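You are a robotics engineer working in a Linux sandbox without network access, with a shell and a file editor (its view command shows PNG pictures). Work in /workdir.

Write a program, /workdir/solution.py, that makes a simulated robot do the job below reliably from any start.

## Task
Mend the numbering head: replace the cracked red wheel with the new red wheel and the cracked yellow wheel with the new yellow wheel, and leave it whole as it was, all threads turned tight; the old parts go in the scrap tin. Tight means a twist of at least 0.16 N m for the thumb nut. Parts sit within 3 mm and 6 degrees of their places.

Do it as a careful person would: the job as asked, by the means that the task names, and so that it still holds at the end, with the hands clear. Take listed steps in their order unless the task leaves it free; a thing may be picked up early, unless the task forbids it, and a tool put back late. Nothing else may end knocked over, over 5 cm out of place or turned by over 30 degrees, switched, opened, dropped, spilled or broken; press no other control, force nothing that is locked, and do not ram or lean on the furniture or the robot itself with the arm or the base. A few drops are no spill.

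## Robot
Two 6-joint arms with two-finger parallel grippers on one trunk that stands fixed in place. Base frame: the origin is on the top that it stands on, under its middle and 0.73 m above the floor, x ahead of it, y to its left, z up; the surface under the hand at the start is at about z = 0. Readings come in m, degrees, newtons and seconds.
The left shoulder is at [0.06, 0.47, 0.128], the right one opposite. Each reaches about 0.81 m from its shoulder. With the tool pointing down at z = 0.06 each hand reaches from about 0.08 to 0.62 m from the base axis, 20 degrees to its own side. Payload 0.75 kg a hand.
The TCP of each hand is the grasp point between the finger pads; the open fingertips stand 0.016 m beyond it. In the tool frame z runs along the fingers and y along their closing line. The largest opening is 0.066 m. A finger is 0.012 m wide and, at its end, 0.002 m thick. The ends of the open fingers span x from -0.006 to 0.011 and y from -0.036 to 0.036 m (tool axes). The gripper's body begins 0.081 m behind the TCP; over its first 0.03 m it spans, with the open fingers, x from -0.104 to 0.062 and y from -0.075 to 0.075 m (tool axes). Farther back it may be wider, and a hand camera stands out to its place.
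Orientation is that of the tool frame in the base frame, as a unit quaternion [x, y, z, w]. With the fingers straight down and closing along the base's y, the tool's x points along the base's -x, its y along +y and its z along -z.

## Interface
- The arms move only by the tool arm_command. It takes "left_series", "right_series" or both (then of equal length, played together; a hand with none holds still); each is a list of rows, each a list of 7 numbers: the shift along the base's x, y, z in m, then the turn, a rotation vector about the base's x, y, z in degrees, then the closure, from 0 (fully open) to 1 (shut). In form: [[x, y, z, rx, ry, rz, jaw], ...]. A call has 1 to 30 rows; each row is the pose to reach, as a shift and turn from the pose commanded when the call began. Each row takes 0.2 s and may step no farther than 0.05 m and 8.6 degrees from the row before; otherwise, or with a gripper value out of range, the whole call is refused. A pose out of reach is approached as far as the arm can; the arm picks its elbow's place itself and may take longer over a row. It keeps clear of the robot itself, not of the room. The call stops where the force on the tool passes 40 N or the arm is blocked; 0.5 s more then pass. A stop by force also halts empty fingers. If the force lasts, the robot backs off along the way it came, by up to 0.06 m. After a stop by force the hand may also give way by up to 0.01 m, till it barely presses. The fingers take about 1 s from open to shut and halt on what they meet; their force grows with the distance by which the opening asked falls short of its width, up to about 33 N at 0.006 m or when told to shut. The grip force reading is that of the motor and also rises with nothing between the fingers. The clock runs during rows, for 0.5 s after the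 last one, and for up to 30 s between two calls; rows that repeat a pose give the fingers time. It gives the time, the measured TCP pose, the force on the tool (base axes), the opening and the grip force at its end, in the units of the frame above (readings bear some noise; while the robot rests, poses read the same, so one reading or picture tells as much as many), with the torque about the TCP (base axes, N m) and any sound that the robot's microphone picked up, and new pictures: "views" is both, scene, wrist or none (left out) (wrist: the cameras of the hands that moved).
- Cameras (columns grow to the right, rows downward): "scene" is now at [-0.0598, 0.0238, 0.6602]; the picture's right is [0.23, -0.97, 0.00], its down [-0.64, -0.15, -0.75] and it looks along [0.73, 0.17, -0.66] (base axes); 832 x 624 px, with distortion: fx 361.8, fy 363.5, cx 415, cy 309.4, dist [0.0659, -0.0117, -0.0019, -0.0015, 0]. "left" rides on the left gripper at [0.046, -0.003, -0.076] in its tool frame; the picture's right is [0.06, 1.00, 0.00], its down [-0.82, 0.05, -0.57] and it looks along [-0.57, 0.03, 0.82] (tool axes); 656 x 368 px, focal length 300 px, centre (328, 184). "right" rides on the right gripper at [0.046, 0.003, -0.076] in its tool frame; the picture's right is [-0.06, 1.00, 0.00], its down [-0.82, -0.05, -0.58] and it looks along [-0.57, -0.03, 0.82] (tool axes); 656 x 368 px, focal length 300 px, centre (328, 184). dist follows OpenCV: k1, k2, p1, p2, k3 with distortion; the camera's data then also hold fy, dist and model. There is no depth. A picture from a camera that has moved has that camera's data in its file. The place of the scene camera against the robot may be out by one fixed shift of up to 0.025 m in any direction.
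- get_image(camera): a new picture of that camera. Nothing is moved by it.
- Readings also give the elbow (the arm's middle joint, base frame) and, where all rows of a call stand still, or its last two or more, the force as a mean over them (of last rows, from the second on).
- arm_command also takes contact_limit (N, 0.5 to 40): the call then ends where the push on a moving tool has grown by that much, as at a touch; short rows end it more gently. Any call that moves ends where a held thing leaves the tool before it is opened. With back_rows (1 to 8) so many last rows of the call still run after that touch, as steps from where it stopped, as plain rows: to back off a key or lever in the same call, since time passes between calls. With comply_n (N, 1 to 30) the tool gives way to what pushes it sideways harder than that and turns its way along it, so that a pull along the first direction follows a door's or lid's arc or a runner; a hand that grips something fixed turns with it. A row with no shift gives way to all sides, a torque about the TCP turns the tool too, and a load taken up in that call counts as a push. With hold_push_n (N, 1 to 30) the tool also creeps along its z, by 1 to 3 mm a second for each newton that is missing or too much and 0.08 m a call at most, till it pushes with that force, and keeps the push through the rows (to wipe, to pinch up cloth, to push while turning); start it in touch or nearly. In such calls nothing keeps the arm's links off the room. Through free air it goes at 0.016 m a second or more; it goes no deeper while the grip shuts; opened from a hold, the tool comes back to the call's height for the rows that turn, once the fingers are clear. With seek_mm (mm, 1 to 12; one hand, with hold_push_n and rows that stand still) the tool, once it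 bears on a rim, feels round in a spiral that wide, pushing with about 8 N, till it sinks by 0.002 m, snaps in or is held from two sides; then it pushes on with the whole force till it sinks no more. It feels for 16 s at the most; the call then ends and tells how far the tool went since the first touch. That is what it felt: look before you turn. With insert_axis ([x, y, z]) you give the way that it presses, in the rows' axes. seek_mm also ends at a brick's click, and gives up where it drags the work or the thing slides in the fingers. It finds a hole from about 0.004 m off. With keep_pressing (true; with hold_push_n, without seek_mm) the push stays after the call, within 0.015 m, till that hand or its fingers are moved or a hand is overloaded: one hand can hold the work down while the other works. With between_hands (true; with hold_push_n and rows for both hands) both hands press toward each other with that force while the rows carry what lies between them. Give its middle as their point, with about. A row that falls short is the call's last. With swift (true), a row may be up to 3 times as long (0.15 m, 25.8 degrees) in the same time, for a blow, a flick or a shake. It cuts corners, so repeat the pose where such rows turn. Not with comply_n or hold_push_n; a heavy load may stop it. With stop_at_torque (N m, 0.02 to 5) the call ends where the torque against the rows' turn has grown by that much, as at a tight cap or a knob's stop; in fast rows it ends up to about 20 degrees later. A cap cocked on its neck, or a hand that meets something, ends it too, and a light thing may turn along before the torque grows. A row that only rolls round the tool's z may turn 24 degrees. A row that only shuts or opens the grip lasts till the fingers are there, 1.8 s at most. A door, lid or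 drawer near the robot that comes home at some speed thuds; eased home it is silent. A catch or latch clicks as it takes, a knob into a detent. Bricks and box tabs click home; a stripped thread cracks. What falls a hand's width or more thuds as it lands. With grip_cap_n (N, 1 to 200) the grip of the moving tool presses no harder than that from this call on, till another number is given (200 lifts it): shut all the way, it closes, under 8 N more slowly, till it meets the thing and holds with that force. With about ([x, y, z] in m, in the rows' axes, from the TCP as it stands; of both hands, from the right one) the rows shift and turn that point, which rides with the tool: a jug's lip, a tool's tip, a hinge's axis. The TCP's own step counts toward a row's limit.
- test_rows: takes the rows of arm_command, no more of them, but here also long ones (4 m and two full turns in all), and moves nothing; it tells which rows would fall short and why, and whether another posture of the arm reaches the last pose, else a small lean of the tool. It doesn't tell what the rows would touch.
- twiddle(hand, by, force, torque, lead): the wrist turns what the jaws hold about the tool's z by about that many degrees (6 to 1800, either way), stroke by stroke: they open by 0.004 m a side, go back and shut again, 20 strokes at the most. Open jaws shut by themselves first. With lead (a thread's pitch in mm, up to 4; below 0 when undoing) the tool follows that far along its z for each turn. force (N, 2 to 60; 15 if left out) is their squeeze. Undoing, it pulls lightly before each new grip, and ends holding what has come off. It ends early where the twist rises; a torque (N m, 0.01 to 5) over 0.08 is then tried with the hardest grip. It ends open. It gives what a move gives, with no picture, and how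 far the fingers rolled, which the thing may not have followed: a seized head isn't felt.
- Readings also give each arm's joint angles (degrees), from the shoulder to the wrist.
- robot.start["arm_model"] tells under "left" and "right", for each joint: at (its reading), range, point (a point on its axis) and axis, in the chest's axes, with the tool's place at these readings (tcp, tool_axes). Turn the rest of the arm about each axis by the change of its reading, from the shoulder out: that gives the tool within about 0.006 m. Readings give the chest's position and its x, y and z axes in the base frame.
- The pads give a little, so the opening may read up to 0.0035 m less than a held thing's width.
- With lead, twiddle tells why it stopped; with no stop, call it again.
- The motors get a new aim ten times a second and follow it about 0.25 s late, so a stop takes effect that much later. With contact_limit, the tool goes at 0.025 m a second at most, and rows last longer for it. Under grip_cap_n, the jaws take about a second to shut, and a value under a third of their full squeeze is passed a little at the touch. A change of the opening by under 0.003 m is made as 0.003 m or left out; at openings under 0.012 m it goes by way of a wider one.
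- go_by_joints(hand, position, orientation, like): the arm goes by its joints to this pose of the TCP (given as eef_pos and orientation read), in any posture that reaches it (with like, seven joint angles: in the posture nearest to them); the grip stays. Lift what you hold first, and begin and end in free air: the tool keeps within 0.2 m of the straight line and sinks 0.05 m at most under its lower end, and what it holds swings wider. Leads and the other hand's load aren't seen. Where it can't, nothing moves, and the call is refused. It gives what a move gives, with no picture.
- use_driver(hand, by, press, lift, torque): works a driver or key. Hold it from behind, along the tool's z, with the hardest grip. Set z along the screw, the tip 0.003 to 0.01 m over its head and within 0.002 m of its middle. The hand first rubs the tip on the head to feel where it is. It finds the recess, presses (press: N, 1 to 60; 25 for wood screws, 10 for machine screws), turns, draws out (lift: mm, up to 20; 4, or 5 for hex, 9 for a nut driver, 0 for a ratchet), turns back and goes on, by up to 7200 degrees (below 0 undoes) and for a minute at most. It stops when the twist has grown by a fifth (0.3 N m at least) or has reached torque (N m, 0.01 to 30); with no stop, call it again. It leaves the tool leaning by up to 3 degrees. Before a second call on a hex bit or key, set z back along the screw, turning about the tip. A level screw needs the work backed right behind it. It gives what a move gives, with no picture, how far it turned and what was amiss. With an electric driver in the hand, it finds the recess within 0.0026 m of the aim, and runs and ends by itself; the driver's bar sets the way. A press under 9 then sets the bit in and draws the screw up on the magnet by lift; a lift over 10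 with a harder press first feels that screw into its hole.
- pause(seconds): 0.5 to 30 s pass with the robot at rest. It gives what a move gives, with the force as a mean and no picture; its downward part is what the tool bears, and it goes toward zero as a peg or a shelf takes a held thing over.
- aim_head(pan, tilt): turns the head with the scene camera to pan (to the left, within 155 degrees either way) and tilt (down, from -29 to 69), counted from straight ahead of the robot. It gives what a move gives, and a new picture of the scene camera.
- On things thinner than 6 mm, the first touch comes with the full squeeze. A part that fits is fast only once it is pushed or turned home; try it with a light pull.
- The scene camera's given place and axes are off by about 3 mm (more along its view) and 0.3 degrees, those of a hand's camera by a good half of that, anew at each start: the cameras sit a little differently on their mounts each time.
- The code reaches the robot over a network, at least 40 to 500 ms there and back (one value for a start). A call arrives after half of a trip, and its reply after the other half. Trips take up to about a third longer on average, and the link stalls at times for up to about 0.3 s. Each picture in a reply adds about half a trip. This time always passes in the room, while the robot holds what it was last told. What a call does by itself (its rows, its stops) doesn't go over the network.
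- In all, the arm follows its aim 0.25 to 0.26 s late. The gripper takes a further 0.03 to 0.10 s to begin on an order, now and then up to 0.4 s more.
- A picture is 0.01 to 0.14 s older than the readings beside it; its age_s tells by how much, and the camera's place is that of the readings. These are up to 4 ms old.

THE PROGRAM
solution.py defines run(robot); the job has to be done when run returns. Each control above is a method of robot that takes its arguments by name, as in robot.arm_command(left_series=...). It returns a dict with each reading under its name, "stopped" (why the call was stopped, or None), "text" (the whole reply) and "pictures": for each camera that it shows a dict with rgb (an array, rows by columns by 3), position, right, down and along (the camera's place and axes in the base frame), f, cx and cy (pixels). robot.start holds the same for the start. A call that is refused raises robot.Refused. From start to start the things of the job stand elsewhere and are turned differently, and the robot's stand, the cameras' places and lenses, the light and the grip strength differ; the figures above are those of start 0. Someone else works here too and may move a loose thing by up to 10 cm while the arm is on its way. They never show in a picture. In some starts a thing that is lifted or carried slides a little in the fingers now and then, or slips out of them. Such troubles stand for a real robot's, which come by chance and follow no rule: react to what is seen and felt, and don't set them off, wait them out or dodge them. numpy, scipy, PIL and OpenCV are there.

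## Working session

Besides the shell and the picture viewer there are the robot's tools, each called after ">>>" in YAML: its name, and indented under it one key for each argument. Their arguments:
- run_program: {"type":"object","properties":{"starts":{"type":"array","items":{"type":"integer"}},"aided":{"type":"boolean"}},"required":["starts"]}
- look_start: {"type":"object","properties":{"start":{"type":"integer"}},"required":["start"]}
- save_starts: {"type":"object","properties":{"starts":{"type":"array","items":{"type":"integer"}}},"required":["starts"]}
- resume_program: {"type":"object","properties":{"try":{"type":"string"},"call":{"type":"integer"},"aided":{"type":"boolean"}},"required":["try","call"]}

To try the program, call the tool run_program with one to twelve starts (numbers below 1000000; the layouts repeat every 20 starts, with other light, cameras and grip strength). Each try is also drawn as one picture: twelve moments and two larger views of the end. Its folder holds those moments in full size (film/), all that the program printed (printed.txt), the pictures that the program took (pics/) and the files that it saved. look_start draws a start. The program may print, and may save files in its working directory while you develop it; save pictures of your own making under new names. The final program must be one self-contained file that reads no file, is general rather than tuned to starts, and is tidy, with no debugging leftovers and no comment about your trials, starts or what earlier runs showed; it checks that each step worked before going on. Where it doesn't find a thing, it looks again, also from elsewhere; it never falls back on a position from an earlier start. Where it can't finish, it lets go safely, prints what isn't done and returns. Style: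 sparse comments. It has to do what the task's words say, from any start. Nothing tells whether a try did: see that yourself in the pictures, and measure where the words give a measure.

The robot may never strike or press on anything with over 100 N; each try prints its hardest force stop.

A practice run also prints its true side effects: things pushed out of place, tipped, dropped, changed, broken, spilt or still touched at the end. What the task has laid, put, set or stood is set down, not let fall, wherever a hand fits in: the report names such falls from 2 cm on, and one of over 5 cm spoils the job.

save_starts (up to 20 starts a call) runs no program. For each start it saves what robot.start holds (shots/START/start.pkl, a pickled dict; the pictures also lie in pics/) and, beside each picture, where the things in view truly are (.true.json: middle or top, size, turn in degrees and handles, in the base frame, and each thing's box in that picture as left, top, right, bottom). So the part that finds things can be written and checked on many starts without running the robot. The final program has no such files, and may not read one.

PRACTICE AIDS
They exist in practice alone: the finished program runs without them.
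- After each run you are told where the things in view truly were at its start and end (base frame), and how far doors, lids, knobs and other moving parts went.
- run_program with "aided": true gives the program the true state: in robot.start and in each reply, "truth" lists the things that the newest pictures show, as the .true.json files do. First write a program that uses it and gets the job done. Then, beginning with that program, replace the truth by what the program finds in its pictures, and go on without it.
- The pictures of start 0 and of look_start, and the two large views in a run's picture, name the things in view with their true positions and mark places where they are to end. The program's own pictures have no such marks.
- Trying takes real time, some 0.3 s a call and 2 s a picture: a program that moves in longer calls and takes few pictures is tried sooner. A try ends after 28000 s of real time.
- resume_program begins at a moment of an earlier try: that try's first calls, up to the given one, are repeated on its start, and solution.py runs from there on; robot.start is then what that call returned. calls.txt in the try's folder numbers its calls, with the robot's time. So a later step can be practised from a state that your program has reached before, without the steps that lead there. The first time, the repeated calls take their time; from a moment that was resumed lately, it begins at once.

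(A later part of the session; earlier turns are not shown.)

```bash
cd /workdir && cat src/e_job.py
```

```text
CRUISE = 0.165
THREAD_TOP = 102.5
STROKE = 156
PUSH = 7
TIGHT = 0.16
PATIENCE = 6


class Job(Bench):
    def __init__(self, robot):
        super().__init__()
        self.robot = robot
        self.hands = [Hand(robot, side) for side in ('left', 'right')]
        self.worker = self.doubt = self.trouble = None
        self.offset = np.zeros(3)
        self.shunned, self.foiled = [], []
        self.surveyed = self.inspected = self.tight = False

    # Moving about

    def cruise(self):
        return CRUISE + (0.01 if self.head is None else self.head[2, 3])

    def park(self, hand):
        if not hand.parked:
            hand.rise(self.cruise())
            hand.go(down(np.clip(hand.twist(hand.T), -120, 120), [0.28, hand.shoulder[1], 0.27]))
            hand.parked = True

    def set_out(self, hand):
        hand.parked = False
        hand.rise(self.cruise())
        if not hand.anchored:
            hand.anchor()
        if not hand.calibrated and hand.part is None:
            hand.calibrate()

    def travel(self, hand, goal):
        """Takes a hand to above the goal, clear of the head, with the other hand out of its way."""
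        for other in self.hands:
            if other is not hand:
                self.park(other)
        hand.parked = False
        goal = pose([*goal[:2, 3], max(self.cruise(), goal[2, 3])], goal)
        if apart(goal, hand.T) > 0.01 or abs(hand.twist(goal) - hand.twist(hand.T)) > 10:
            self.set_out(hand)
            hand.go(goal)

    def glance(self, hand, goal):
        """A picture of what lies under the goal, taken from the side so that the held part does not hide it."""
        hand.rise(self.cruise())
        self.travel(hand, min((goal @ pose([0, y, 0]) for y in (-0.09, 0.09)),
                              key=lambda T: abs(hand.lack(T) + 0.15) + (abs(hand.twist(T)) > 165)))
        return self.see_held(hand)

    def easiest(self, hand, tools, opening, without=None):
        """Of some poses for the tool, the number of the one with room that needs least roll, and its room."""
        rooms = self.clearance(np.array([apply(hand.within_reach(T), gripper(opening)) for T in tools]), without)
        twists = np.array([hand.twist(T) for T in tools])
        rooms[np.abs(twists) > 160] = -1
        for bad in self.foiled:
            alike = np.array([apart(T, bad) < 0.02 and abs(T[:3, 1] @ bad[:3, 1]) > 0.9 for T in tools])
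            rooms[alike] = np.minimum(rooms[alike], rooms[alike].clip(max=0.01) / 5 - 0.003)
        best = int(np.argmax(rooms.clip(max=0.02) - 1e-6 * np.abs(twists - hand.twist(hand.T))))
        return best, rooms[best]

    def reacher(self, hand, W, slack=0.005):
        """The hand itself if it reaches a place, else the one that comes nearest."""
        tool = down(0, W[:3, 3] + [0, 0, 0.02])
        return hand if hand.lack(tool) < slack else min(self.hands, key=lambda other: other.lack(tool))

    # Looking

    def overviews(self):
        """Scene pictures from several aims of the head, with both arms out of the way."""
        for pan, tilt in ((0, 55), (20, 48), (-20, 60)):
            for hand in self.hands:
                self.park(hand)
            view = View(self.robot.aim_head(pan=pan, tilt=tilt)['pictures']['scene'])
            view.T = pose(self.offset) @ view.T
            keep(view, name='scene')
            yield view

    def spot_head(self, view):
        level = self.board if self.head is None else self.on_board(self.board[:2, 3], heading(self.board))
        score, W = search(view, self.head_solids(), level, self.s, 0.25, range(0, 360, 9),
                          handicap=lambda points: self.beyond(points) > 0)[0]
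        trace(view, 'head', self.head_solids(), W, self.s, score)
        if score > 0.33:
            self.head = W
        return score > 0.33

    def note_head(self, view, fits, trust):
        """Takes the best of some fits as the head's pose, and its axis as upright."""
        hand = self.worker
        W, q = max(fits, key=quality)
        trace(view, 'head', self.head_solids(5), W, self.s, q)
        if q < 0.55:
            raise Trouble('the head is not where it was')
        seen = inv(view.T) @ W
        hand.level(W[:3, 2], trust)
        view.T = hand.T @ hand.mount
        self.head = levelled(view.T @ seen, [0, 0, 0.1 * self.s])
        log('    head', show(self.head), 'skew', rotvec(hand.skew))
        return view

    def catch_head(self):
        """Measures the head while the tilt of the hand's readings is still unknown."""
        view, solids = self.worker.look(), self.head_solids()
        tilts = [pose(R=rot([x, y, 0])) for x, y in ((0, 0), (3, 0), (-3, 0), (0, 3), (0, -3))]
        starts = [search(view, solids, self.head @ tilt, self.s, 0.06, range(-12, 13, 4))[0][1] for tilt in tilts]
        return self.note_head(view, [fit(view, solids, start, self.s, (0.02, 6), (12, 8, 4, 2), [0, 0, 0.1 * self.s])
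                                     for start in starts], 1.0)

    def track_head(self, view, radius, unsure=0):
        """Fits of the head near its last place, with up to so many of its topmost parts left out."""
        turns = np.arange(-round(radius / 0.01), round(radius / 0.01) + 1) * 2.5
        for count in range(max(len(self.stack[:5]) - unsure, 0), len(self.stack[:5]) + 1):
            solids = self.head_solids(count)
            for start in self.head, search(view, solids, self.head, self.s, radius, turns)[0][1]:
                yield fit(view, solids, start, self.s, (0.005, 1.5), (8, 4, 2), [0, 0, 0.1 * self.s])

    def see_head(self, radius=0.008, unsure=0):
        view = self.worker.look()
        return self.note_head(view, self.track_head(view, radius, unsure), 0.3 if unsure else 0.7)

    def find_head(self, see):
        """Brings the empty hand over the head to see it; failing that, looks for it from afar first."""
        hand, views = self.worker, self.overviews()
        while True:
            hand.spread(SPAN)
            hand.rise(self.cruise())
            self.travel(hand, down(hand.bearing(self.head) + 20, self.head[:3, 3]))
            try:
                return see()
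            except Trouble:
                if not any(self.spot_head(view) for view in views):
                    raise

    def survey(self):
        if not any(self.find_board(view) and self.spot_head(view) for view in self.overviews()):
            raise Trouble('the head is not in sight')
        coarse = self.head
        self.gauge()
        self.offset = self.offset + self.head[:3, 3] - coarse[:3, 3]
        self.board = pose(self.head[:3, 3] - coarse[:3, 3]) @ self.board
        for view in self.overviews():
            for part in (self.red, self.yellow):
                part.at = next(iter(self.places(view, part, self.on_board(self.board[:2, 3]), 0.5)), part.at)
            if self.find_tin(view) and self.red.at is not None and self.yellow.at is not None:
                self.surveyed = True
                return
        raise Trouble('the tin or a new wheel is not in sight')

    def gauge(self):
        """Measures the head's scale from two pictures half a turn of the wrist apart."""
        def ray(view):
            return view.T[:3, 3], self.on_shaft(100)[:3, 3] - view.T[:3, 3]

        hand = self.worker = min(self.hands, key=lambda hand: hand.lack(down(0, self.on_shaft(160)[:3, 3])))
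        self.find_head(self.catch_head)
        hand.settle(down(hand.bearing(self.head) + 20, self.on_shaft(160)[:3, 3]), 0.004, 0.008, 2, tries=2)
        a, u = ray(self.see_head())
        hand.roll(-180)
        b, v = ray(self.catch_head())
        factor = (b - a) @ (u - v) / ((u - v) @ (u - v))
        log('GAUGE', self.s * factor, (a + factor * u - b - factor * v) / MM)
        if not 0.85 < self.s * factor < 1.1:
            raise Trouble('the size of the head could not be measured')
        self.s *= factor
        self.head[:3, 3] = b + factor * v - [0, 0, 0.1 * self.s]

    def guesses(self, part):
        """Where to look for a loose part: where it was, where the scene camera sees its like, all over the board."""
        last = next(W for W in (part.at, part.near, self.head) if W is not None)
        yield last
        for W in self.places(next(self.overviews()), part, self.on_board(self.board[:2, 3]), 0.5):
            if W[0, 3] > 0.08 and all(apart(W, pose(hand.shoulder)) > 0.14 for hand in self.hands):
                yield W
        yield from sorted((self.on_board(p) for p in self.board_points(0.05, 0.14)), key=lambda W: apart(W, last))

    def locate(self, hand, part):
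        """Searches until a hand's camera has a loose part; returns that hand."""
        for guess in self.guesses(part):
            for _ in range(2):
                finder = self.reacher(hand, guess)
                yaw = finder.bearing(guess) + np.clip(finder.twist(finder.T), -150, 150)
                height = self.cruise() + 0.08 * (self.astray(guess[:3, 3]) > 0.02)
                finder.spread(SPAN)
                finder.rise(height)
                self.travel(finder, down(yaw, [*guess[:2, 3], height]) @ pose([0.025, 0, 0]))
                view = finder.look()
                W = self.recognise(view, part, self.on_board(guess[:2, 3]), 0.12)
                if W is None:
                    break
                if apart(W, guess) < 0.03:
                    part.seen_at(W, self.lacks_hub(view, part, W))
                    return finder
                guess = W
        part.near, part.on_edge, self.doubt = None, not part.on_edge, part
        raise Trouble(f'the {part.name} is nowhere to be seen')

    def sight(self, hand, part):
        """Measures a part once more from close by."""
        if part in self.stack:
            if not self.see_on_shaft(self.see_head(), part, [part.level]):
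                raise Trouble(f'the {part.name} is not on the shaft')
            return
        view = hand.look()
        start = part.at if lean(part.at) > LEANS else levelled(part.at)
        starts = start, search(view, part.solids, start, self.s, 0.012)[0][1]
        W, q = self.refine(view, part, starts, tilt=6 if lean(part.at) > LEANS else 2)
        trace(view, part.name, part.solids, W, self.s, q)
        if q < 0.5 or not self.coloured(view, part, W):
            raise Trouble(f'the {part.name} is not where it was')
        twin = {self.red: self.old_red, self.yellow: self.old_yellow}.get(part)
        if twin and not part.on_edge and is_cracked(view, W, self.s):
            twin.at, twin.scrapped, part.at, part.oriented = W, False, None, False
            raise Trouble(f'the {twin.name} lies in place of the {part.name}')
        part.seen_at(W, self.lacks_hub(view, part, W) or self.shows_collar(view, part, W))

    def orient(self, hand, part):
        """Reads the digits on a wheel's rim from a slant."""
        tools = [down(a, part.at[:3, 3] + [0, 0, 0.075]) @ pose([0.09, 0, 0]) for a in range(0, 360, 30)]
        tools = [T for T in tools if self.beyond(T[:3, 3]) < 0.01] or tools
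        for _ in range(min(3, len(tools))):
            tool = tools.pop(self.easiest(hand, tools, SPAN + 0.02)[0])
            self.travel(hand, tool)
            hand.go(tool)
            view = hand.look()
            start = search(view, part.solids, levelled(part.at), self.s, 0.02)[0][1]
            W, q = fit(view, part.solids, start, self.s, (0.01, (2, 2, 1)), (6, 3, 2))
            W, match, lead = read_digits(view, W, self.s)
            trace(view, part.name, part.solids, W, self.s, q)
            log('  digits', match, lead)
            if q < 0.5:
                raise Trouble(f'the {part.name} is not where it was')
            if match > 0.55 and lead > 0.08:
                part.at = part.at @ yawed(36 * round(wrap(heading(W) - heading(part.at)) / 36))
                part.oriented = True
                return
        raise Trouble(f'the digits of the {part.name} cannot be read')

    def see_tin(self, view):
        """Measures the tin in a hand's picture; if it is not there, looks for it from afar and returns False."""
        solids = tin(*self.tin_size)
        score, W = search(view, solids, self.tin, 1, 0.025, range(-6, 7, 2))[0]
        W, q = fit(view, solids, W, 1, ((0.01, 0.01, 0.004), (1.5, 1.5, 3)))
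        trace(view, 'tin', solids, W, 1, q)
        log('  tin score', score)
        if q + score > 1.0:
            self.tin = self.on_board(W[:2, 3], heading(W))
        elif not any(self.find_tin(view) for view in self.overviews()):
            raise Trouble('the tin is not in sight')
        return q + score > 1.0

    def see_held(self, hand):
        """Measures how the part sits in the fingers; returns the picture with the part blanked out."""
        view, part = hand.look(), hand.part
        pivot = [0, 0, 0.01]
        slid = [pose([x, 0, z]) @ hand.taken for x, z in ((0, 0), (0.004, 0), (-0.004, 0), (0, 0.004))]
        W, q = max((fit(view, part.solids, hand.T @ H, self.s, (0.004, (0.2, 0.2, 3)), (10, 5, 3), pivot)
                    for H in slid), key=quality)
        swung = [hand.T @ pose([0, 0, 0.01], rot([0, a, 0])) @ up(-0.01) @ inv(hand.T) @ W for a in (-14, 0, 14)]
        loose, better = max((fit(view, part.solids, start, self.s, (0.005, 10), (12, 6, 3), pivot) for start in swung),
                            key=quality)
        log('  held', show(pose(R=DOWN) @ inv(hand.T) @ W), 'loose q%.2f' % better, show(pose(R=DOWN) @ inv(hand.T) @ loose))
        if better > q + 0.04 and lean(inv(W) @ loose) > 3:
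            W, q = loose, better
        trace(view, 'held ' + part.name, part.solids, W, self.s, q)
        if q > 0.45:
            hand.hold = inv(hand.T) @ W
        self.blank(view, part.solids, W)
        return view

    # Taking and putting down

    def grasp(self, hand, part, grip):
        """Comes down on a part, looking on the way, and shuts the fingers on it."""
        log('== grasp', part.name, hand.side, show(grip))
        hand.spread(part.opening(self.s))
        self.travel(hand, self.place(part) @ grip)
        self.foiled.append(self.place(part) @ grip)
        if part in self.stack:
            self.sight(hand, part)
        for height, tol in ((0.05, 0.008), (0.018, 0.003)):
            if hand.T[2, 3] > (self.place(part) @ grip)[2, 3] + 1.5 * height:
                hand.settle(up(height) @ self.place(part) @ grip, tol, 0.3 * height, 3, tries=3)
                self.sight(hand, part)
        hand.settle(up(0.001) @ self.place(part) @ grip, ztol=0.0015, short=0.0045 * (part not in self.stack))
        self.clasp(hand, part, part.at if part.at is not None and lean(part.at) > LEANS else self.place(part), grip)

    def clasp(self, hand, part, W, grip):
        hand.shut(40 if part is self.nut else 28)
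        if abs(hand.width - part.width * MM * self.s) > 0.0035:
            raise Trouble(f'the fingers missed the {part.name}')
        seen = inv(hand.T) @ W
        swung = rot([0, swing(seen) - swing(inv(grip)), 0])
        hand.hold = hand.taken = pose(seen[:3, 3] * [1, 0, 1], swung @ grip[:3, :3].T)
< truncated lines 302-480 >
... round(r * 3000)) for r in np.arange(0.003, 0.035, 0.002)])
        uv = view.pixels(points[self.beyond(points) < -0.03])
        edges = np.linalg.norm(sample(view.grain, uv), axis=1) * view.is_free(uv) > 0.55
        keep(view, name='bare', uv=uv[view.is_free(uv)][::5], q=edges.mean())
        log('  bare', view.n, edges.mean(), view.is_free(uv).mean())
        return edges.mean() < 0.03

    def lower(self, hand, tool, floor, opening):
        """Lowers the held part at the tool's place until it touches the floor, and lets go.

        Each failure widens what passes for the floor, so that the hand gets rid of the part in the end."""
        part, slack = hand.part, 0.008 + 0.008 * hand.balks
        hand.balks += 1
        corners = np.vstack([solid.points for solid in part.solids]) * self.s
        tool = hand.within_reach(tool)
        tool = up(floor - apply(tool @ hand.hold, corners)[:, 2].min()) @ tool
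        if hand.T[2, 3] > tool[2, 3] + slack + 0.052:
            hand.settle(up(slack + 0.032) @ tool, 0.005, 0.02, 4, tries=2)
        hand.settle(up(slack + 0.004) @ tool, 0.003, 0.005, 2, tries=3)
        for _ in range(4):
            if hand.shift([0, 0, -0.03], step=0.004, contact_limit=5) and hand.T[2, 3] < tool[2, 3] + slack:
                break
        else:
            raise Trouble(f'something is in the way of the {part.name}')
        log('  down', (hand.T[2, 3] - tool[2, 3]) / MM, show(hand.T @ hand.hold))
        part.at = hand.T @ hand.hold
        hand.release(opening)
        self.doubt = None
        hand.rise(hand.T[2, 3] + 0.04)

    # The steps of the job

    def strip(self, part):
        self.take_off(part)
        self.inspected = False
        taker = self.reacher(self.worker, self.berth(part), 0.02) if part.cracked else self.worker
        if not part.cracked or taker is not self.worker:
            self.put_aside(self.worker, taker)

    def berth(self, part):
        """The place for a cracked wheel: the far end of the tin, or midway in the room that the other one leaves."""
        end = self.tin_size[0] * MM / 2
        for other in self.parts:
            if other is not part and other.at is not None and self.in_tin(other.at):
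                x = (inv(self.tin) @ other.at)[0, 3]
                return self.tin @ pose([(x - math.copysign(end + 0.015, x)) / 2, 0, 0])
        ends = [self.tin @ pose([side * (end - 0.037), 0, 0]) for side in (-1, 1)]
        return max(ends, key=lambda W: apart(W, self.head))

    def scrap(self, part):
        hand = self.worker if self.worker.part is part else self.reacher(self.worker, self.berth(part), 0.02)
        if hand.part is not part:
            self.get(hand, part)
        if hand.part is part:
            log('== scrap', part.name)
            self.lay_in_tin(hand)
            hand.rise(self.cruise())
            view = hand.look()
            W = self.recognise(view, part, part.at, 0.03)
            if W is None or not self.see_tin(view) or not self.in_tin(W):
                raise Trouble(f'the {part.name} does not lie in the tin')
            part.at = W
            tell(part.name, 'scrap tin')
        part.scrapped = True

    def lay_in_tin(self, hand):
        part = hand.part
        for _ in range(3):
            tools = [self.berth(part) @ down(a, [0, 0, 0.025]) for a in (0, 180)]
            yaw = 180 * self.easiest(hand, tools, hand.width + 0.008)[0]
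            if self.see_tin(self.glance(hand, self.tin @ down(yaw) @ pose([0.065, 0, 0]))):
                break
        else:
            raise Trouble('the tin is not where it was')
        self.travel(hand, self.berth(part) @ down(yaw))
        hand.settle(self.berth(part) @ down(yaw, [0, 0, 0.07]), 0.004, 0.01, 3, tries=3)
        view, solids = self.see_held(hand), tin(*self.tin_size)
        W, q = max((fit(view, solids, self.tin @ pose([0, y, z]), 1, ((0.001, 0.004, 0.004), (1, 1, 2)), (8, 4))
                    for y in np.arange(-0.009, 0.01, 0.003) for z in (-0.005, 0, 0.005)), key=quality)
        trace(view, 'tin', solids, W, 1, q)
        if q < 0.4:
            raise Trouble('the tin is not where it was')
        self.tin = self.on_board(W[:2, 3], heading(W))
        hand.settle(self.berth(part) @ down(yaw, [0, 0, 0.052]), 0.002, 0.005, 2, tries=3)
        self.lower(hand, self.berth(part) @ down(yaw, [0, 0, 0.025]), self.tin[2, 3] + 0.004, hand.width + 0.008)

    def mount(self, part):
        hand = self.worker
        self.get(hand, part)
        self.bring_over_shaft()
        self.slide_down(part.seat)
        hand.release(part.opening(self.s))
        hand.rise(hand.T[2, 3] + 0.035)
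        seen = self.see_on_shaft(self.see_head(), part, [part.seat])
        tell(part.name, 'service block')
        if not seen or not part.seated:
            raise Trouble(f'the {part.name} does not sit right')
        self.doubt = None

    def bring_over_shaft(self):
        hand, part = self.worker, self.worker.part
        log('== bring', part.name)
        self.doubt = part
        view = self.glance(hand, self.on_shaft(SHAFT_TOP) @ inv(hand.hold))
        W, q = max(self.track_head(view, 0.012), key=quality)
        trace(view, 'head', self.head_solids(), W, self.s, q)
        if q < 0.55 or apart(W @ up(0.1), self.head) > 0.013:
            raise Trouble('the head is not where it was')
        self.travel(hand, self.on_shaft(SHAFT_TOP) @ inv(hand.hold))
        hand.settle(self.on_shaft(SHAFT_TOP + 20) @ inv(hand.hold), 0.002, 0.005, 1, tries=3)
        self.see_held(hand)
        if lean(hand.hold) > 12 or np.linalg.norm((hand.hold - hand.taken)[:3, 3]) > 0.006:
            raise Trouble(f'the {part.name} has slid in the fingers')
        self.hover()

    def hover(self):
        self.worker.settle(self.on_shaft(SHAFT_TOP + 6) @ inv(self.worker.hold), 0.0008, 0.0025, 1, tries=3)

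    def slide_down(self, seat):
        """Puts the held part on the shaft. One that holds fast above its seat is left there."""
        part = self.worker.part
        if not self.feel_down(seat) and self.draw(step=0.004):
            raise Trouble(f'the {part.name} does not go down the shaft')
        self.stack.append(part)
        part.level, part.turn = seat, 0.0

    def feel_down(self, seat):
        """Lowers the held part, feeling for the way where it catches; True once it is down or holds fast."""
        hand, spirals = self.worker, [3, 3, 4.5, 4.5, 6]
        for _ in range(36):
            d, w = hand.off(self.on_shaft(seat) @ inv(hand.hold))
            steer = 0.6 * (self.height() > SHAFT_TOP)
            step = 0.004 if self.height() > 92 else 0.014
            hand.shift([*steer * d[:2], -np.clip(0.002 - d[2], 0.002, step)], w / 2, step=0.006)
            log('  rel', show(inv(self.head) @ hand.T @ hand.hold), 'level', self.height(), 'seat', seat)
            if self.height() < seat + 2.2 and hand.force[2] > 4.5 or self.height() < seat - 4:
                return True
            if hand.force[2] > 6:
                if not spirals:
                    break
                caught = self.height()
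                hand.shift(rest=3, hold_push_n=6, seek_mm=spirals.pop(0))
                if self.height() > max(caught - 1.5, SHAFT_TOP - 4) and apart(hand.T @ hand.hold, self.head) > 0.0035:
                    if not self.draw(step=0.004):
                        return True
                    self.hover()
                elif hand.part is self.nut:
                    return True
        return False

    def nut_yaw(self, twist):
        return self.worker.bearing(self.head) + twist - heading(self.head)

    def grip_nut(self, twist):
        """Takes the nut with the wrist wound up, and bears down so that the loose block stays put."""
        self.doubt = self.nut
        self.worker.rise(self.cruise())
        self.grasp(self.worker, self.nut, self.nut.grip(self.nut_yaw(twist), self.s))
        self.worker.shift(rest=7, hold_push_n=PUSH)

    def turn_nut(self, twist, **options):
        return self.worker.roll(twist - self.worker.twist(self.worker.T), hold_push_n=PUSH, **options)

    def unscrew(self):
        hand, loose = self.worker, 0
        for _ in range(18):
            self.grip_nut(-STROKE)
            high = self.nut.level > THREAD_TOP - 2
            if high and not loose and self.draw(step=0.004):
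                return
            if not loose:
                before = hand.read
                self.turn_nut(45 - STROKE)
                loose = int(abs(hand.torque[2]) < 0.14 and apart(before, hand.read) < 0.003)
            if loose:
                self.turn_nut(STROKE)
                loose += 1
                if (high or loose > 6) and self.draw(step=0.004):
                    return
            hand.release(self.nut.opening(self.s))
        raise Trouble('the thumb nut does not come off')

    def screw_on(self):
        hand, part = self.worker, self.nut
        if part not in self.stack:
            self.get(hand, part)
            turn = yawed(heading(inv(hand.hold)[:3, :3] @ DOWN) - self.nut_yaw(STROKE - 15))
            hand.hold, hand.taken = hand.hold @ turn, hand.taken @ turn
            self.bring_over_shaft()
            self.slide_down(THREAD_TOP)
            self.turn_nut(-STROKE, stop_at_torque=0.12)
            log('  started', self.height())
            if self.height() > THREAD_TOP + 2.5 and self.draw(step=0.004):
                raise Trouble('the thumb nut has not taken the thread')
            hand.release(part.opening(self.s))
        log('== screw')
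        for _ in range(14):
            if hand.part is None:
                self.grip_nut(STROKE)
            near = part.level < part.seat + 5
            tight = self.turn_nut(-STROKE, turn=6 if near else 23, stop_at_torque=0.12) and near and self.tighten()
            hand.release(part.opening(self.s))
            if tight:
                break
        else:
            raise Trouble('the thumb nut does not get tight')
        hand.rise(hand.T[2, 3] + 0.03)
        self.sight(hand, part)
        tell(part.name, 'service block')
        self.tight, self.doubt = True, None

    def tighten(self):
        """Turns the nut on in small steps; True if it then bears well over the twist that is asked."""
        hand, twists = self.worker, [0.0]
        while np.mean(twists[-2:]) < 1.8 * TIGHT and len(twists) < 12 and hand.twist(hand.T) > -169:
            hand.roll(-2, rest=1, hold_push_n=PUSH)
            twists.append(hand.torque[2])
        return np.mean(twists[-2:]) > 1.55 * TIGHT

    def empty_hands(self):
        for hand in sorted(self.hands, key=lambda hand: hand.part is not None):
            part = hand.part
            if part is not None and part not in self.stack:
                hand.part = None
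                hand.shift(rest=1)
                if hand.width > hand.full - 0.008:
                    hand.part, doubt = part, self.doubt
                    self.put_aside(hand, hand)
                    self.doubt = doubt
                    continue
                part.lost_at(self.on_board(hand.T[:2, 3]))
            if not hand.parked:
                hand.release(max(hand.width, hand.full + 0.012))
                hand.rise(self.cruise())

    def recover(self):
        """Leaves both hands empty and clear, and finds out what became of the part that was being handled."""
        self.empty_hands()
        if self.doubt is not None:
            self.inspect()

    def inspect(self):
        """Measures the head anew and looks which parts are on its shaft."""
        if self.doubt and self.doubt not in self.stack:
            self.stack.append(self.doubt)
            self.doubt.level = self.doubt.seat
        view = self.find_head(lambda: self.see_head(0.05, unsure=2))
        for part in self.stack[:-3:-1]:
            if self.see_on_shaft(view, part, np.arange(part.seat, SHAFT_TOP + 1, 4)):
                part.at = part.near = None
                break
            self.stack.pop()
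            part.oriented &= part.at is not None or part.shape is not wheel
            if part is self.doubt and self.unperch(view, part):
                break
        self.inspected, self.doubt = True, None

    def unperch(self, view, part):
        """Lays a part aside if it has fallen onto the head."""
        hand, W = self.worker, self.perch(view, part)
        if W is not None:
            part.lost_at(W)
            part.seen_at(W, False)
            self.grasp(hand, part, self.any_grip(hand, part)[0])
            self.put_aside(hand, hand)
        return W is not None

    def steps(self):
        """What remains to be done, from how things stand now."""
        wanted = [self.white, self.red, self.blue, self.yellow, self.plate, self.nut]
        right = 0
        while right < len(self.stack) and self.stack[right] is wanted[right] and wanted[right].seated:
            right += 1
        steps = [('find the things', self.survey)] * (not self.surveyed)
        lost = [part for part in self.parts if part.near is not None]
        steps += [(f'find the {part.name}', self.locate, self.worker, part) for part in lost]
        loose = [part for part in self.parts if part.cracked and not part.scrapped and part not in self.stack]
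        for part in loose + self.stack[right:][::-1]:
            steps += [(f'take off the {part.name}', self.strip, part)] * (part in self.stack)
            steps += [(f'scrap the {part.name}', self.scrap, part)] * part.cracked
        steps += [('check the stripped head', self.inspect)] * (not self.inspected)
        steps += [(f'put on the {part.name}', self.mount, part) for part in wanted[right:-1]]
        return steps + [('tighten the thumb nut', self.screw_on)] * (not self.tight)

    def attempt(self, step, *args):
        """Does a step or, if the last one failed, puts things straight instead; True if that worked."""
        try:
            if self.trouble:
                self.recover()
                self.trouble = None
            else:
                step(*args)
        except (Trouble, self.robot.Refused) as trouble:
            self.trouble = trouble
            log('TROUBLE', trouble)
            budget()
        return not self.trouble

    def run(self):
        failures = Counter()
        while self.steps():
            name, *step = self.steps()[0]
            log('=====', name)
            failures[name] += not self.attempt(*step)
            if failures[name] > PATIENCE:
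                print(f'Stopped, as {self.trouble}. Not done: ' + ', '.join(step[0] for step in self.steps()) + '.')
                break
        for _ in range(PATIENCE):
            self.doubt = self.trouble = None
            if self.attempt(self.withdraw):
                return
        print(f'The hands are not clear, as {self.trouble}.')

    def withdraw(self):
        self.empty_hands()
        for hand in self.hands:
            self.park(hand)


def run(robot):
    Job(robot).run()
```

```bash
cd /workdir && sed -n 300,482p src/e_job.py
```

```text
        swung = rot([0, swing(seen) - swing(inv(grip)), 0])
        hand.hold = hand.taken = pose(seen[:3, 3] * [1, 0, 1], swung @ grip[:3, :3].T)
        hand.part, hand.full, part.at, part.on_edge = part, hand.width, None, False
        self.foiled.clear()
        log('  taken', show(pose(R=DOWN) @ hand.hold))

    def fitting(self, part):
        """The grips with which the fingers pass the guide pin and the wrist has room."""
        grips = [part.grip(yaw, self.s) for yaw in ((162, -162, 18, -18) if part.shape is wheel else part.yaws)]
        return [grip for grip in grips if abs(self.worker.twist(self.head @ grip)) < 150]

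    def height(self):
        """The level of the worker's part, in design mm."""
        return ((self.worker.T @ self.worker.hold)[2, 3] - self.head[2, 3]) / MM / self.s

    def draw(self, level=SHAFT_TOP + 8, step=0.008):
        """Draws the held part up the shaft, too gently to lift the block; False if it holds fast."""
        hand, start = self.worker, self.height()
        line = hand.read[:2, 3].copy()
        for _ in range(30):
            if self.height() > level:
                return True
            hand.shift([*(line - hand.read[:2, 3]) / 3, step if self.height() < start + 7 else 0.014])
            if self.height() > SHAFT_TOP + 8 and hand.part in self.stack:
                self.stack.remove(hand.part)
            if hand.force[2] < -6.5:
                hand.shift([0, 0, -step])
                break
        return False

    def take_off(self, part):
        """Lifts a part a little, rocks it so that the one below does not cling to it, and draws it off."""
        if part is self.nut:
            return self.unscrew()
        hand, self.doubt = self.worker, part
        grip = min(self.fitting(part), key=lambda T: abs(hand.twist(self.head @ T) - hand.twist(hand.T)))
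        self.grasp(hand, part, grip)
        part.oriented = part.seated or part.shape is not wheel
        if self.draw(self.height() + 3, 0.006):
            hand.wobble(4)
        if not self.draw():
            raise Trouble(f'the {part.name} sticks on the shaft')

    def get(self, hand, part):
        """Brings a loose part into the hand, by way of a free spot where it cannot be gripped as needed."""
        for _ in range(6):
            finder = self.locate(hand, part)
            if part.cracked and self.in_tin(part.at):
                return
            grip = self.working_grip(hand, part) if finder is hand else None
            makeshift, room = self.any_grip(finder, part)
            if room < 0 and self.nudge(finder, part):
                continue
            if room < -0.004:
                raise Trouble(f'there is no room to grip the {part.name}')
            self.grasp(finder, part, makeshift if grip is None else grip)
            if grip is not None and not part.overturned:
                return
            if part.overturned and lean(finder.hold) < 8:
                finder = self.turn_over(finder)
            self.put_aside(finder, hand)
        raise Trouble(f'the {part.name} cannot be gripped as needed')

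    def working_grip(self, hand, part):
        """A grip in which the part can go straight to its place, or None."""
        if lean(part.at) > LEANS or part.overturned:
            return None
        if not part.cracked:
            if hand.lack(self.place(part) @ part.grip(0, self.s)) > 0.005:
                return None
            if not part.oriented:
                self.orient(hand, part)
        grip, room = self.best_grip(hand, part, part.grips(self.s) if part.cracked else self.fitting(part))
        return grip if room > 0.006 else None

    def any_grip(self, hand, part):
        """A grip, upright unless a slanted one has clearly more room, and that room."""
        def choice(pitch):
            slope = (inv(self.place(part)) @ part.at)[:3, 2]
            across = sorted(part.grips(self.s, pitch), key=lambda grip: abs(grip[:3, 1] @ slope))
            return self.best_grip(hand, part, across[:2] if lean(part.at) > LEANS else across)

        if part.on_edge and part.shape is plate:
            return None, -1
        upright, slanted = choice(0), max(choice(-20), choice(20), key=quality)
        return slanted if upright[1] < min(slanted[1] - 0.0005, 0.001) else upright

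    def best_grip(self, hand, part, grips):
        best, room = self.easiest(hand, [self.place(part) @ grip for grip in grips], part.opening(self.s), part)
        log('  grip', show(grips[best])[3:], 'room', room)
        return grips[best], room

    def nudge(self, hand, part):
        """Pushes a part into the open with the shut fingers, which tips a standing one over; False if it cannot."""
        def rooms(way, tool):
            path = np.outer((0, 0.04, 0.08), way[:3, 0])[:, None]
            fingers = self.clearance(apply(hand.within_reach(tool), gripper(0)) + path, part).min()
            return min(fingers, 0.01), self.room(corners + 0.7 * path[1:], part).clip(max=0.04).mean() / 3

        corners = apply(part.at, part.solids[0].points * self.s)
        middle = corners.mean(0)
        height = TIP + max(middle[2] - self.head[2, 3] - 0.004, 0) + 0.009 * part.on_edge
        pushes = []
        for a in range(0, 360, 180 if part.on_edge else 15):
            way = self.on_board(middle, facing(part.at) + a)
            back = apply(inv(way), corners)[:, 0].min() - 0.025
            tools = [way @ down(yaw, [back, 0, height]) for yaw in range(0, 360, 90)]
            pushes += [(way, tool) for tool in tools if abs(hand.twist(tool)) < 150]
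        way, tool = max(pushes, key=lambda push: sum(rooms(*push)))
        log('== nudge', part.name, show(part.at), show(way), show(tool), rooms(way, tool))
        if rooms(way, tool)[0] < 0.004:
            return False
        self.travel(hand, tool)
        hand.shut(10)
        hand.settle(up(0.045) @ tool, 0.003, 0.005, 3, tries=3)
        part.lost_at(way @ pose([0.045, 0, 0]))
        hand.shift([0, 0, tool[2, 3] - hand.T[2, 3]], step=0.005, contact_limit=5)
        hand.shift(0.08 * way[:3, 0], step=0.005, contact_limit=7)
        return True

    def turn_over(self, giver):
        """Passes the held part to the other hand, fingertips to fingertips; returns that hand."""
        part, taker = giver.part, next(hand for hand in self.hands if hand is not giver)
        log('== turn over', part.name)
        part.oriented = part.shape is not wheel
        taker.spread(SPAN)
        for hand, gap in ((giver, 0.02), (taker, 0.13)):
            side = np.sign(hand.shoulder[1])
            self.set_out(hand)
            hand.go(down(36, [0.21, side * gap, 0.28]))
            hand.shift(w=[-90 * side, 0, 0])
        W = giver.T @ giver.hold @ part.over
        grip = min(part.grips(self.s), key=lambda T: np.linalg.norm(taker.off(W @ T)[1]))
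        for gap in (0.05, 0.03, 0.018, 0):
            view = taker.look()
            view.T = inv(W) @ view.T
            start = search(view, part.solids, pose(), self.s, 0.01 + gap, (-12, 0, 12))[0][1]
            seen, q = self.refine(view, part, [start], tilt=6)
            trace(view, part.name, part.solids, seen, self.s, q)
            if q < 0.5:
                raise Trouble(f'the {part.name} is not seen in the {giver.side} hand')
            W = W @ seen @ yawed(wrap(heading(seen), part.period) - heading(seen))
            log('  rel', show(inv(W) @ taker.T), show(grip))
            taker.shift(*taker.off(W @ up(gap) @ grip), step=0.01)
        taker.settle(W @ grip, 0.002, 0.0015, 3)
        log('  rel', show(inv(W) @ taker.T), show(grip))
        self.clasp(taker, part, W, grip)
        giver.release(SPAN)
        return taker

    def put_aside(self, hand, taker):
        """Lays the held part on bare baize, within reach of the hand that will take it next."""
        part = hand.part
        log('== put aside', part.name)
        spots = self.board_points(0.04, 0.01)
        spots[:, 2] = self.head[2, 3]
        space = np.vstack([circle(0.015, 0.005, 4), circle(0.036, 0.005, 16), circle(0.065, 0.1, 24)])
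        room = self.clearance(spots[:, None] + space)
        lack = {h: np.array([h.lack(down(0, p + [0, 0, 0.03])) for p in spots]) for h in self.hands}
        score = room.clip(max=0.035) + 10 * room.clip(max=0) - 0.03 * np.linalg.norm(spots - self.head[:3, 3], axis=1)
        for h in hand, taker:
            score -= np.interp(lack[h], (-0.53, -0.33, -0.06, -0.005, 0.5), (0.2, 0, 0, 0.005, 1))
        if hand is taker:
            score -= 0.3 * (0.06 - np.maximum(*lack.values())).clip(0)
        righting = pose(R=rot([0, -np.clip(swing(hand.hold), -38, 38) * (lean(hand.hold) > 35), 0]))
        for _ in range(5):
            tried = sum(np.linalg.norm(spots - bad, axis=1) < 0.04 for bad in self.shunned[-5:])
            spot = spots[np.argmax(score - tried)]
            self.shunned.append(spot)
            tools = [down(a, spot + [0, 0, 0.02]) @ righting for a in range(0, 360, 15)]
            tool = tools[self.easiest(hand, tools, part.opening(self.s))[0]]
            if self.bare(self.glance(hand, tool), spot):
                break
        self.travel(hand, tool)
        self.lower(hand, tool, spot[2], hand.width + 0.016)
        self.shunned.clear()
        part.oriented &= lean(part.at) < LEANS or part.shape is not wheel
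        part.at = levelled(part.at) if lean(part.at) < 45 else self.on_board(spot)

    def bare(self, view, spot):
        points = spot + np.vstack([circle(r, 0.005, round(r * 3000)) for r in np.arange(0.003, 0.035, 0.002)])
        uv = view.pixels(points[self.beyond(points) < -0.03])
        edges = np.linalg.norm(sample(view.grain, uv), axis=1) * view.is_free(uv) > 0.55
```

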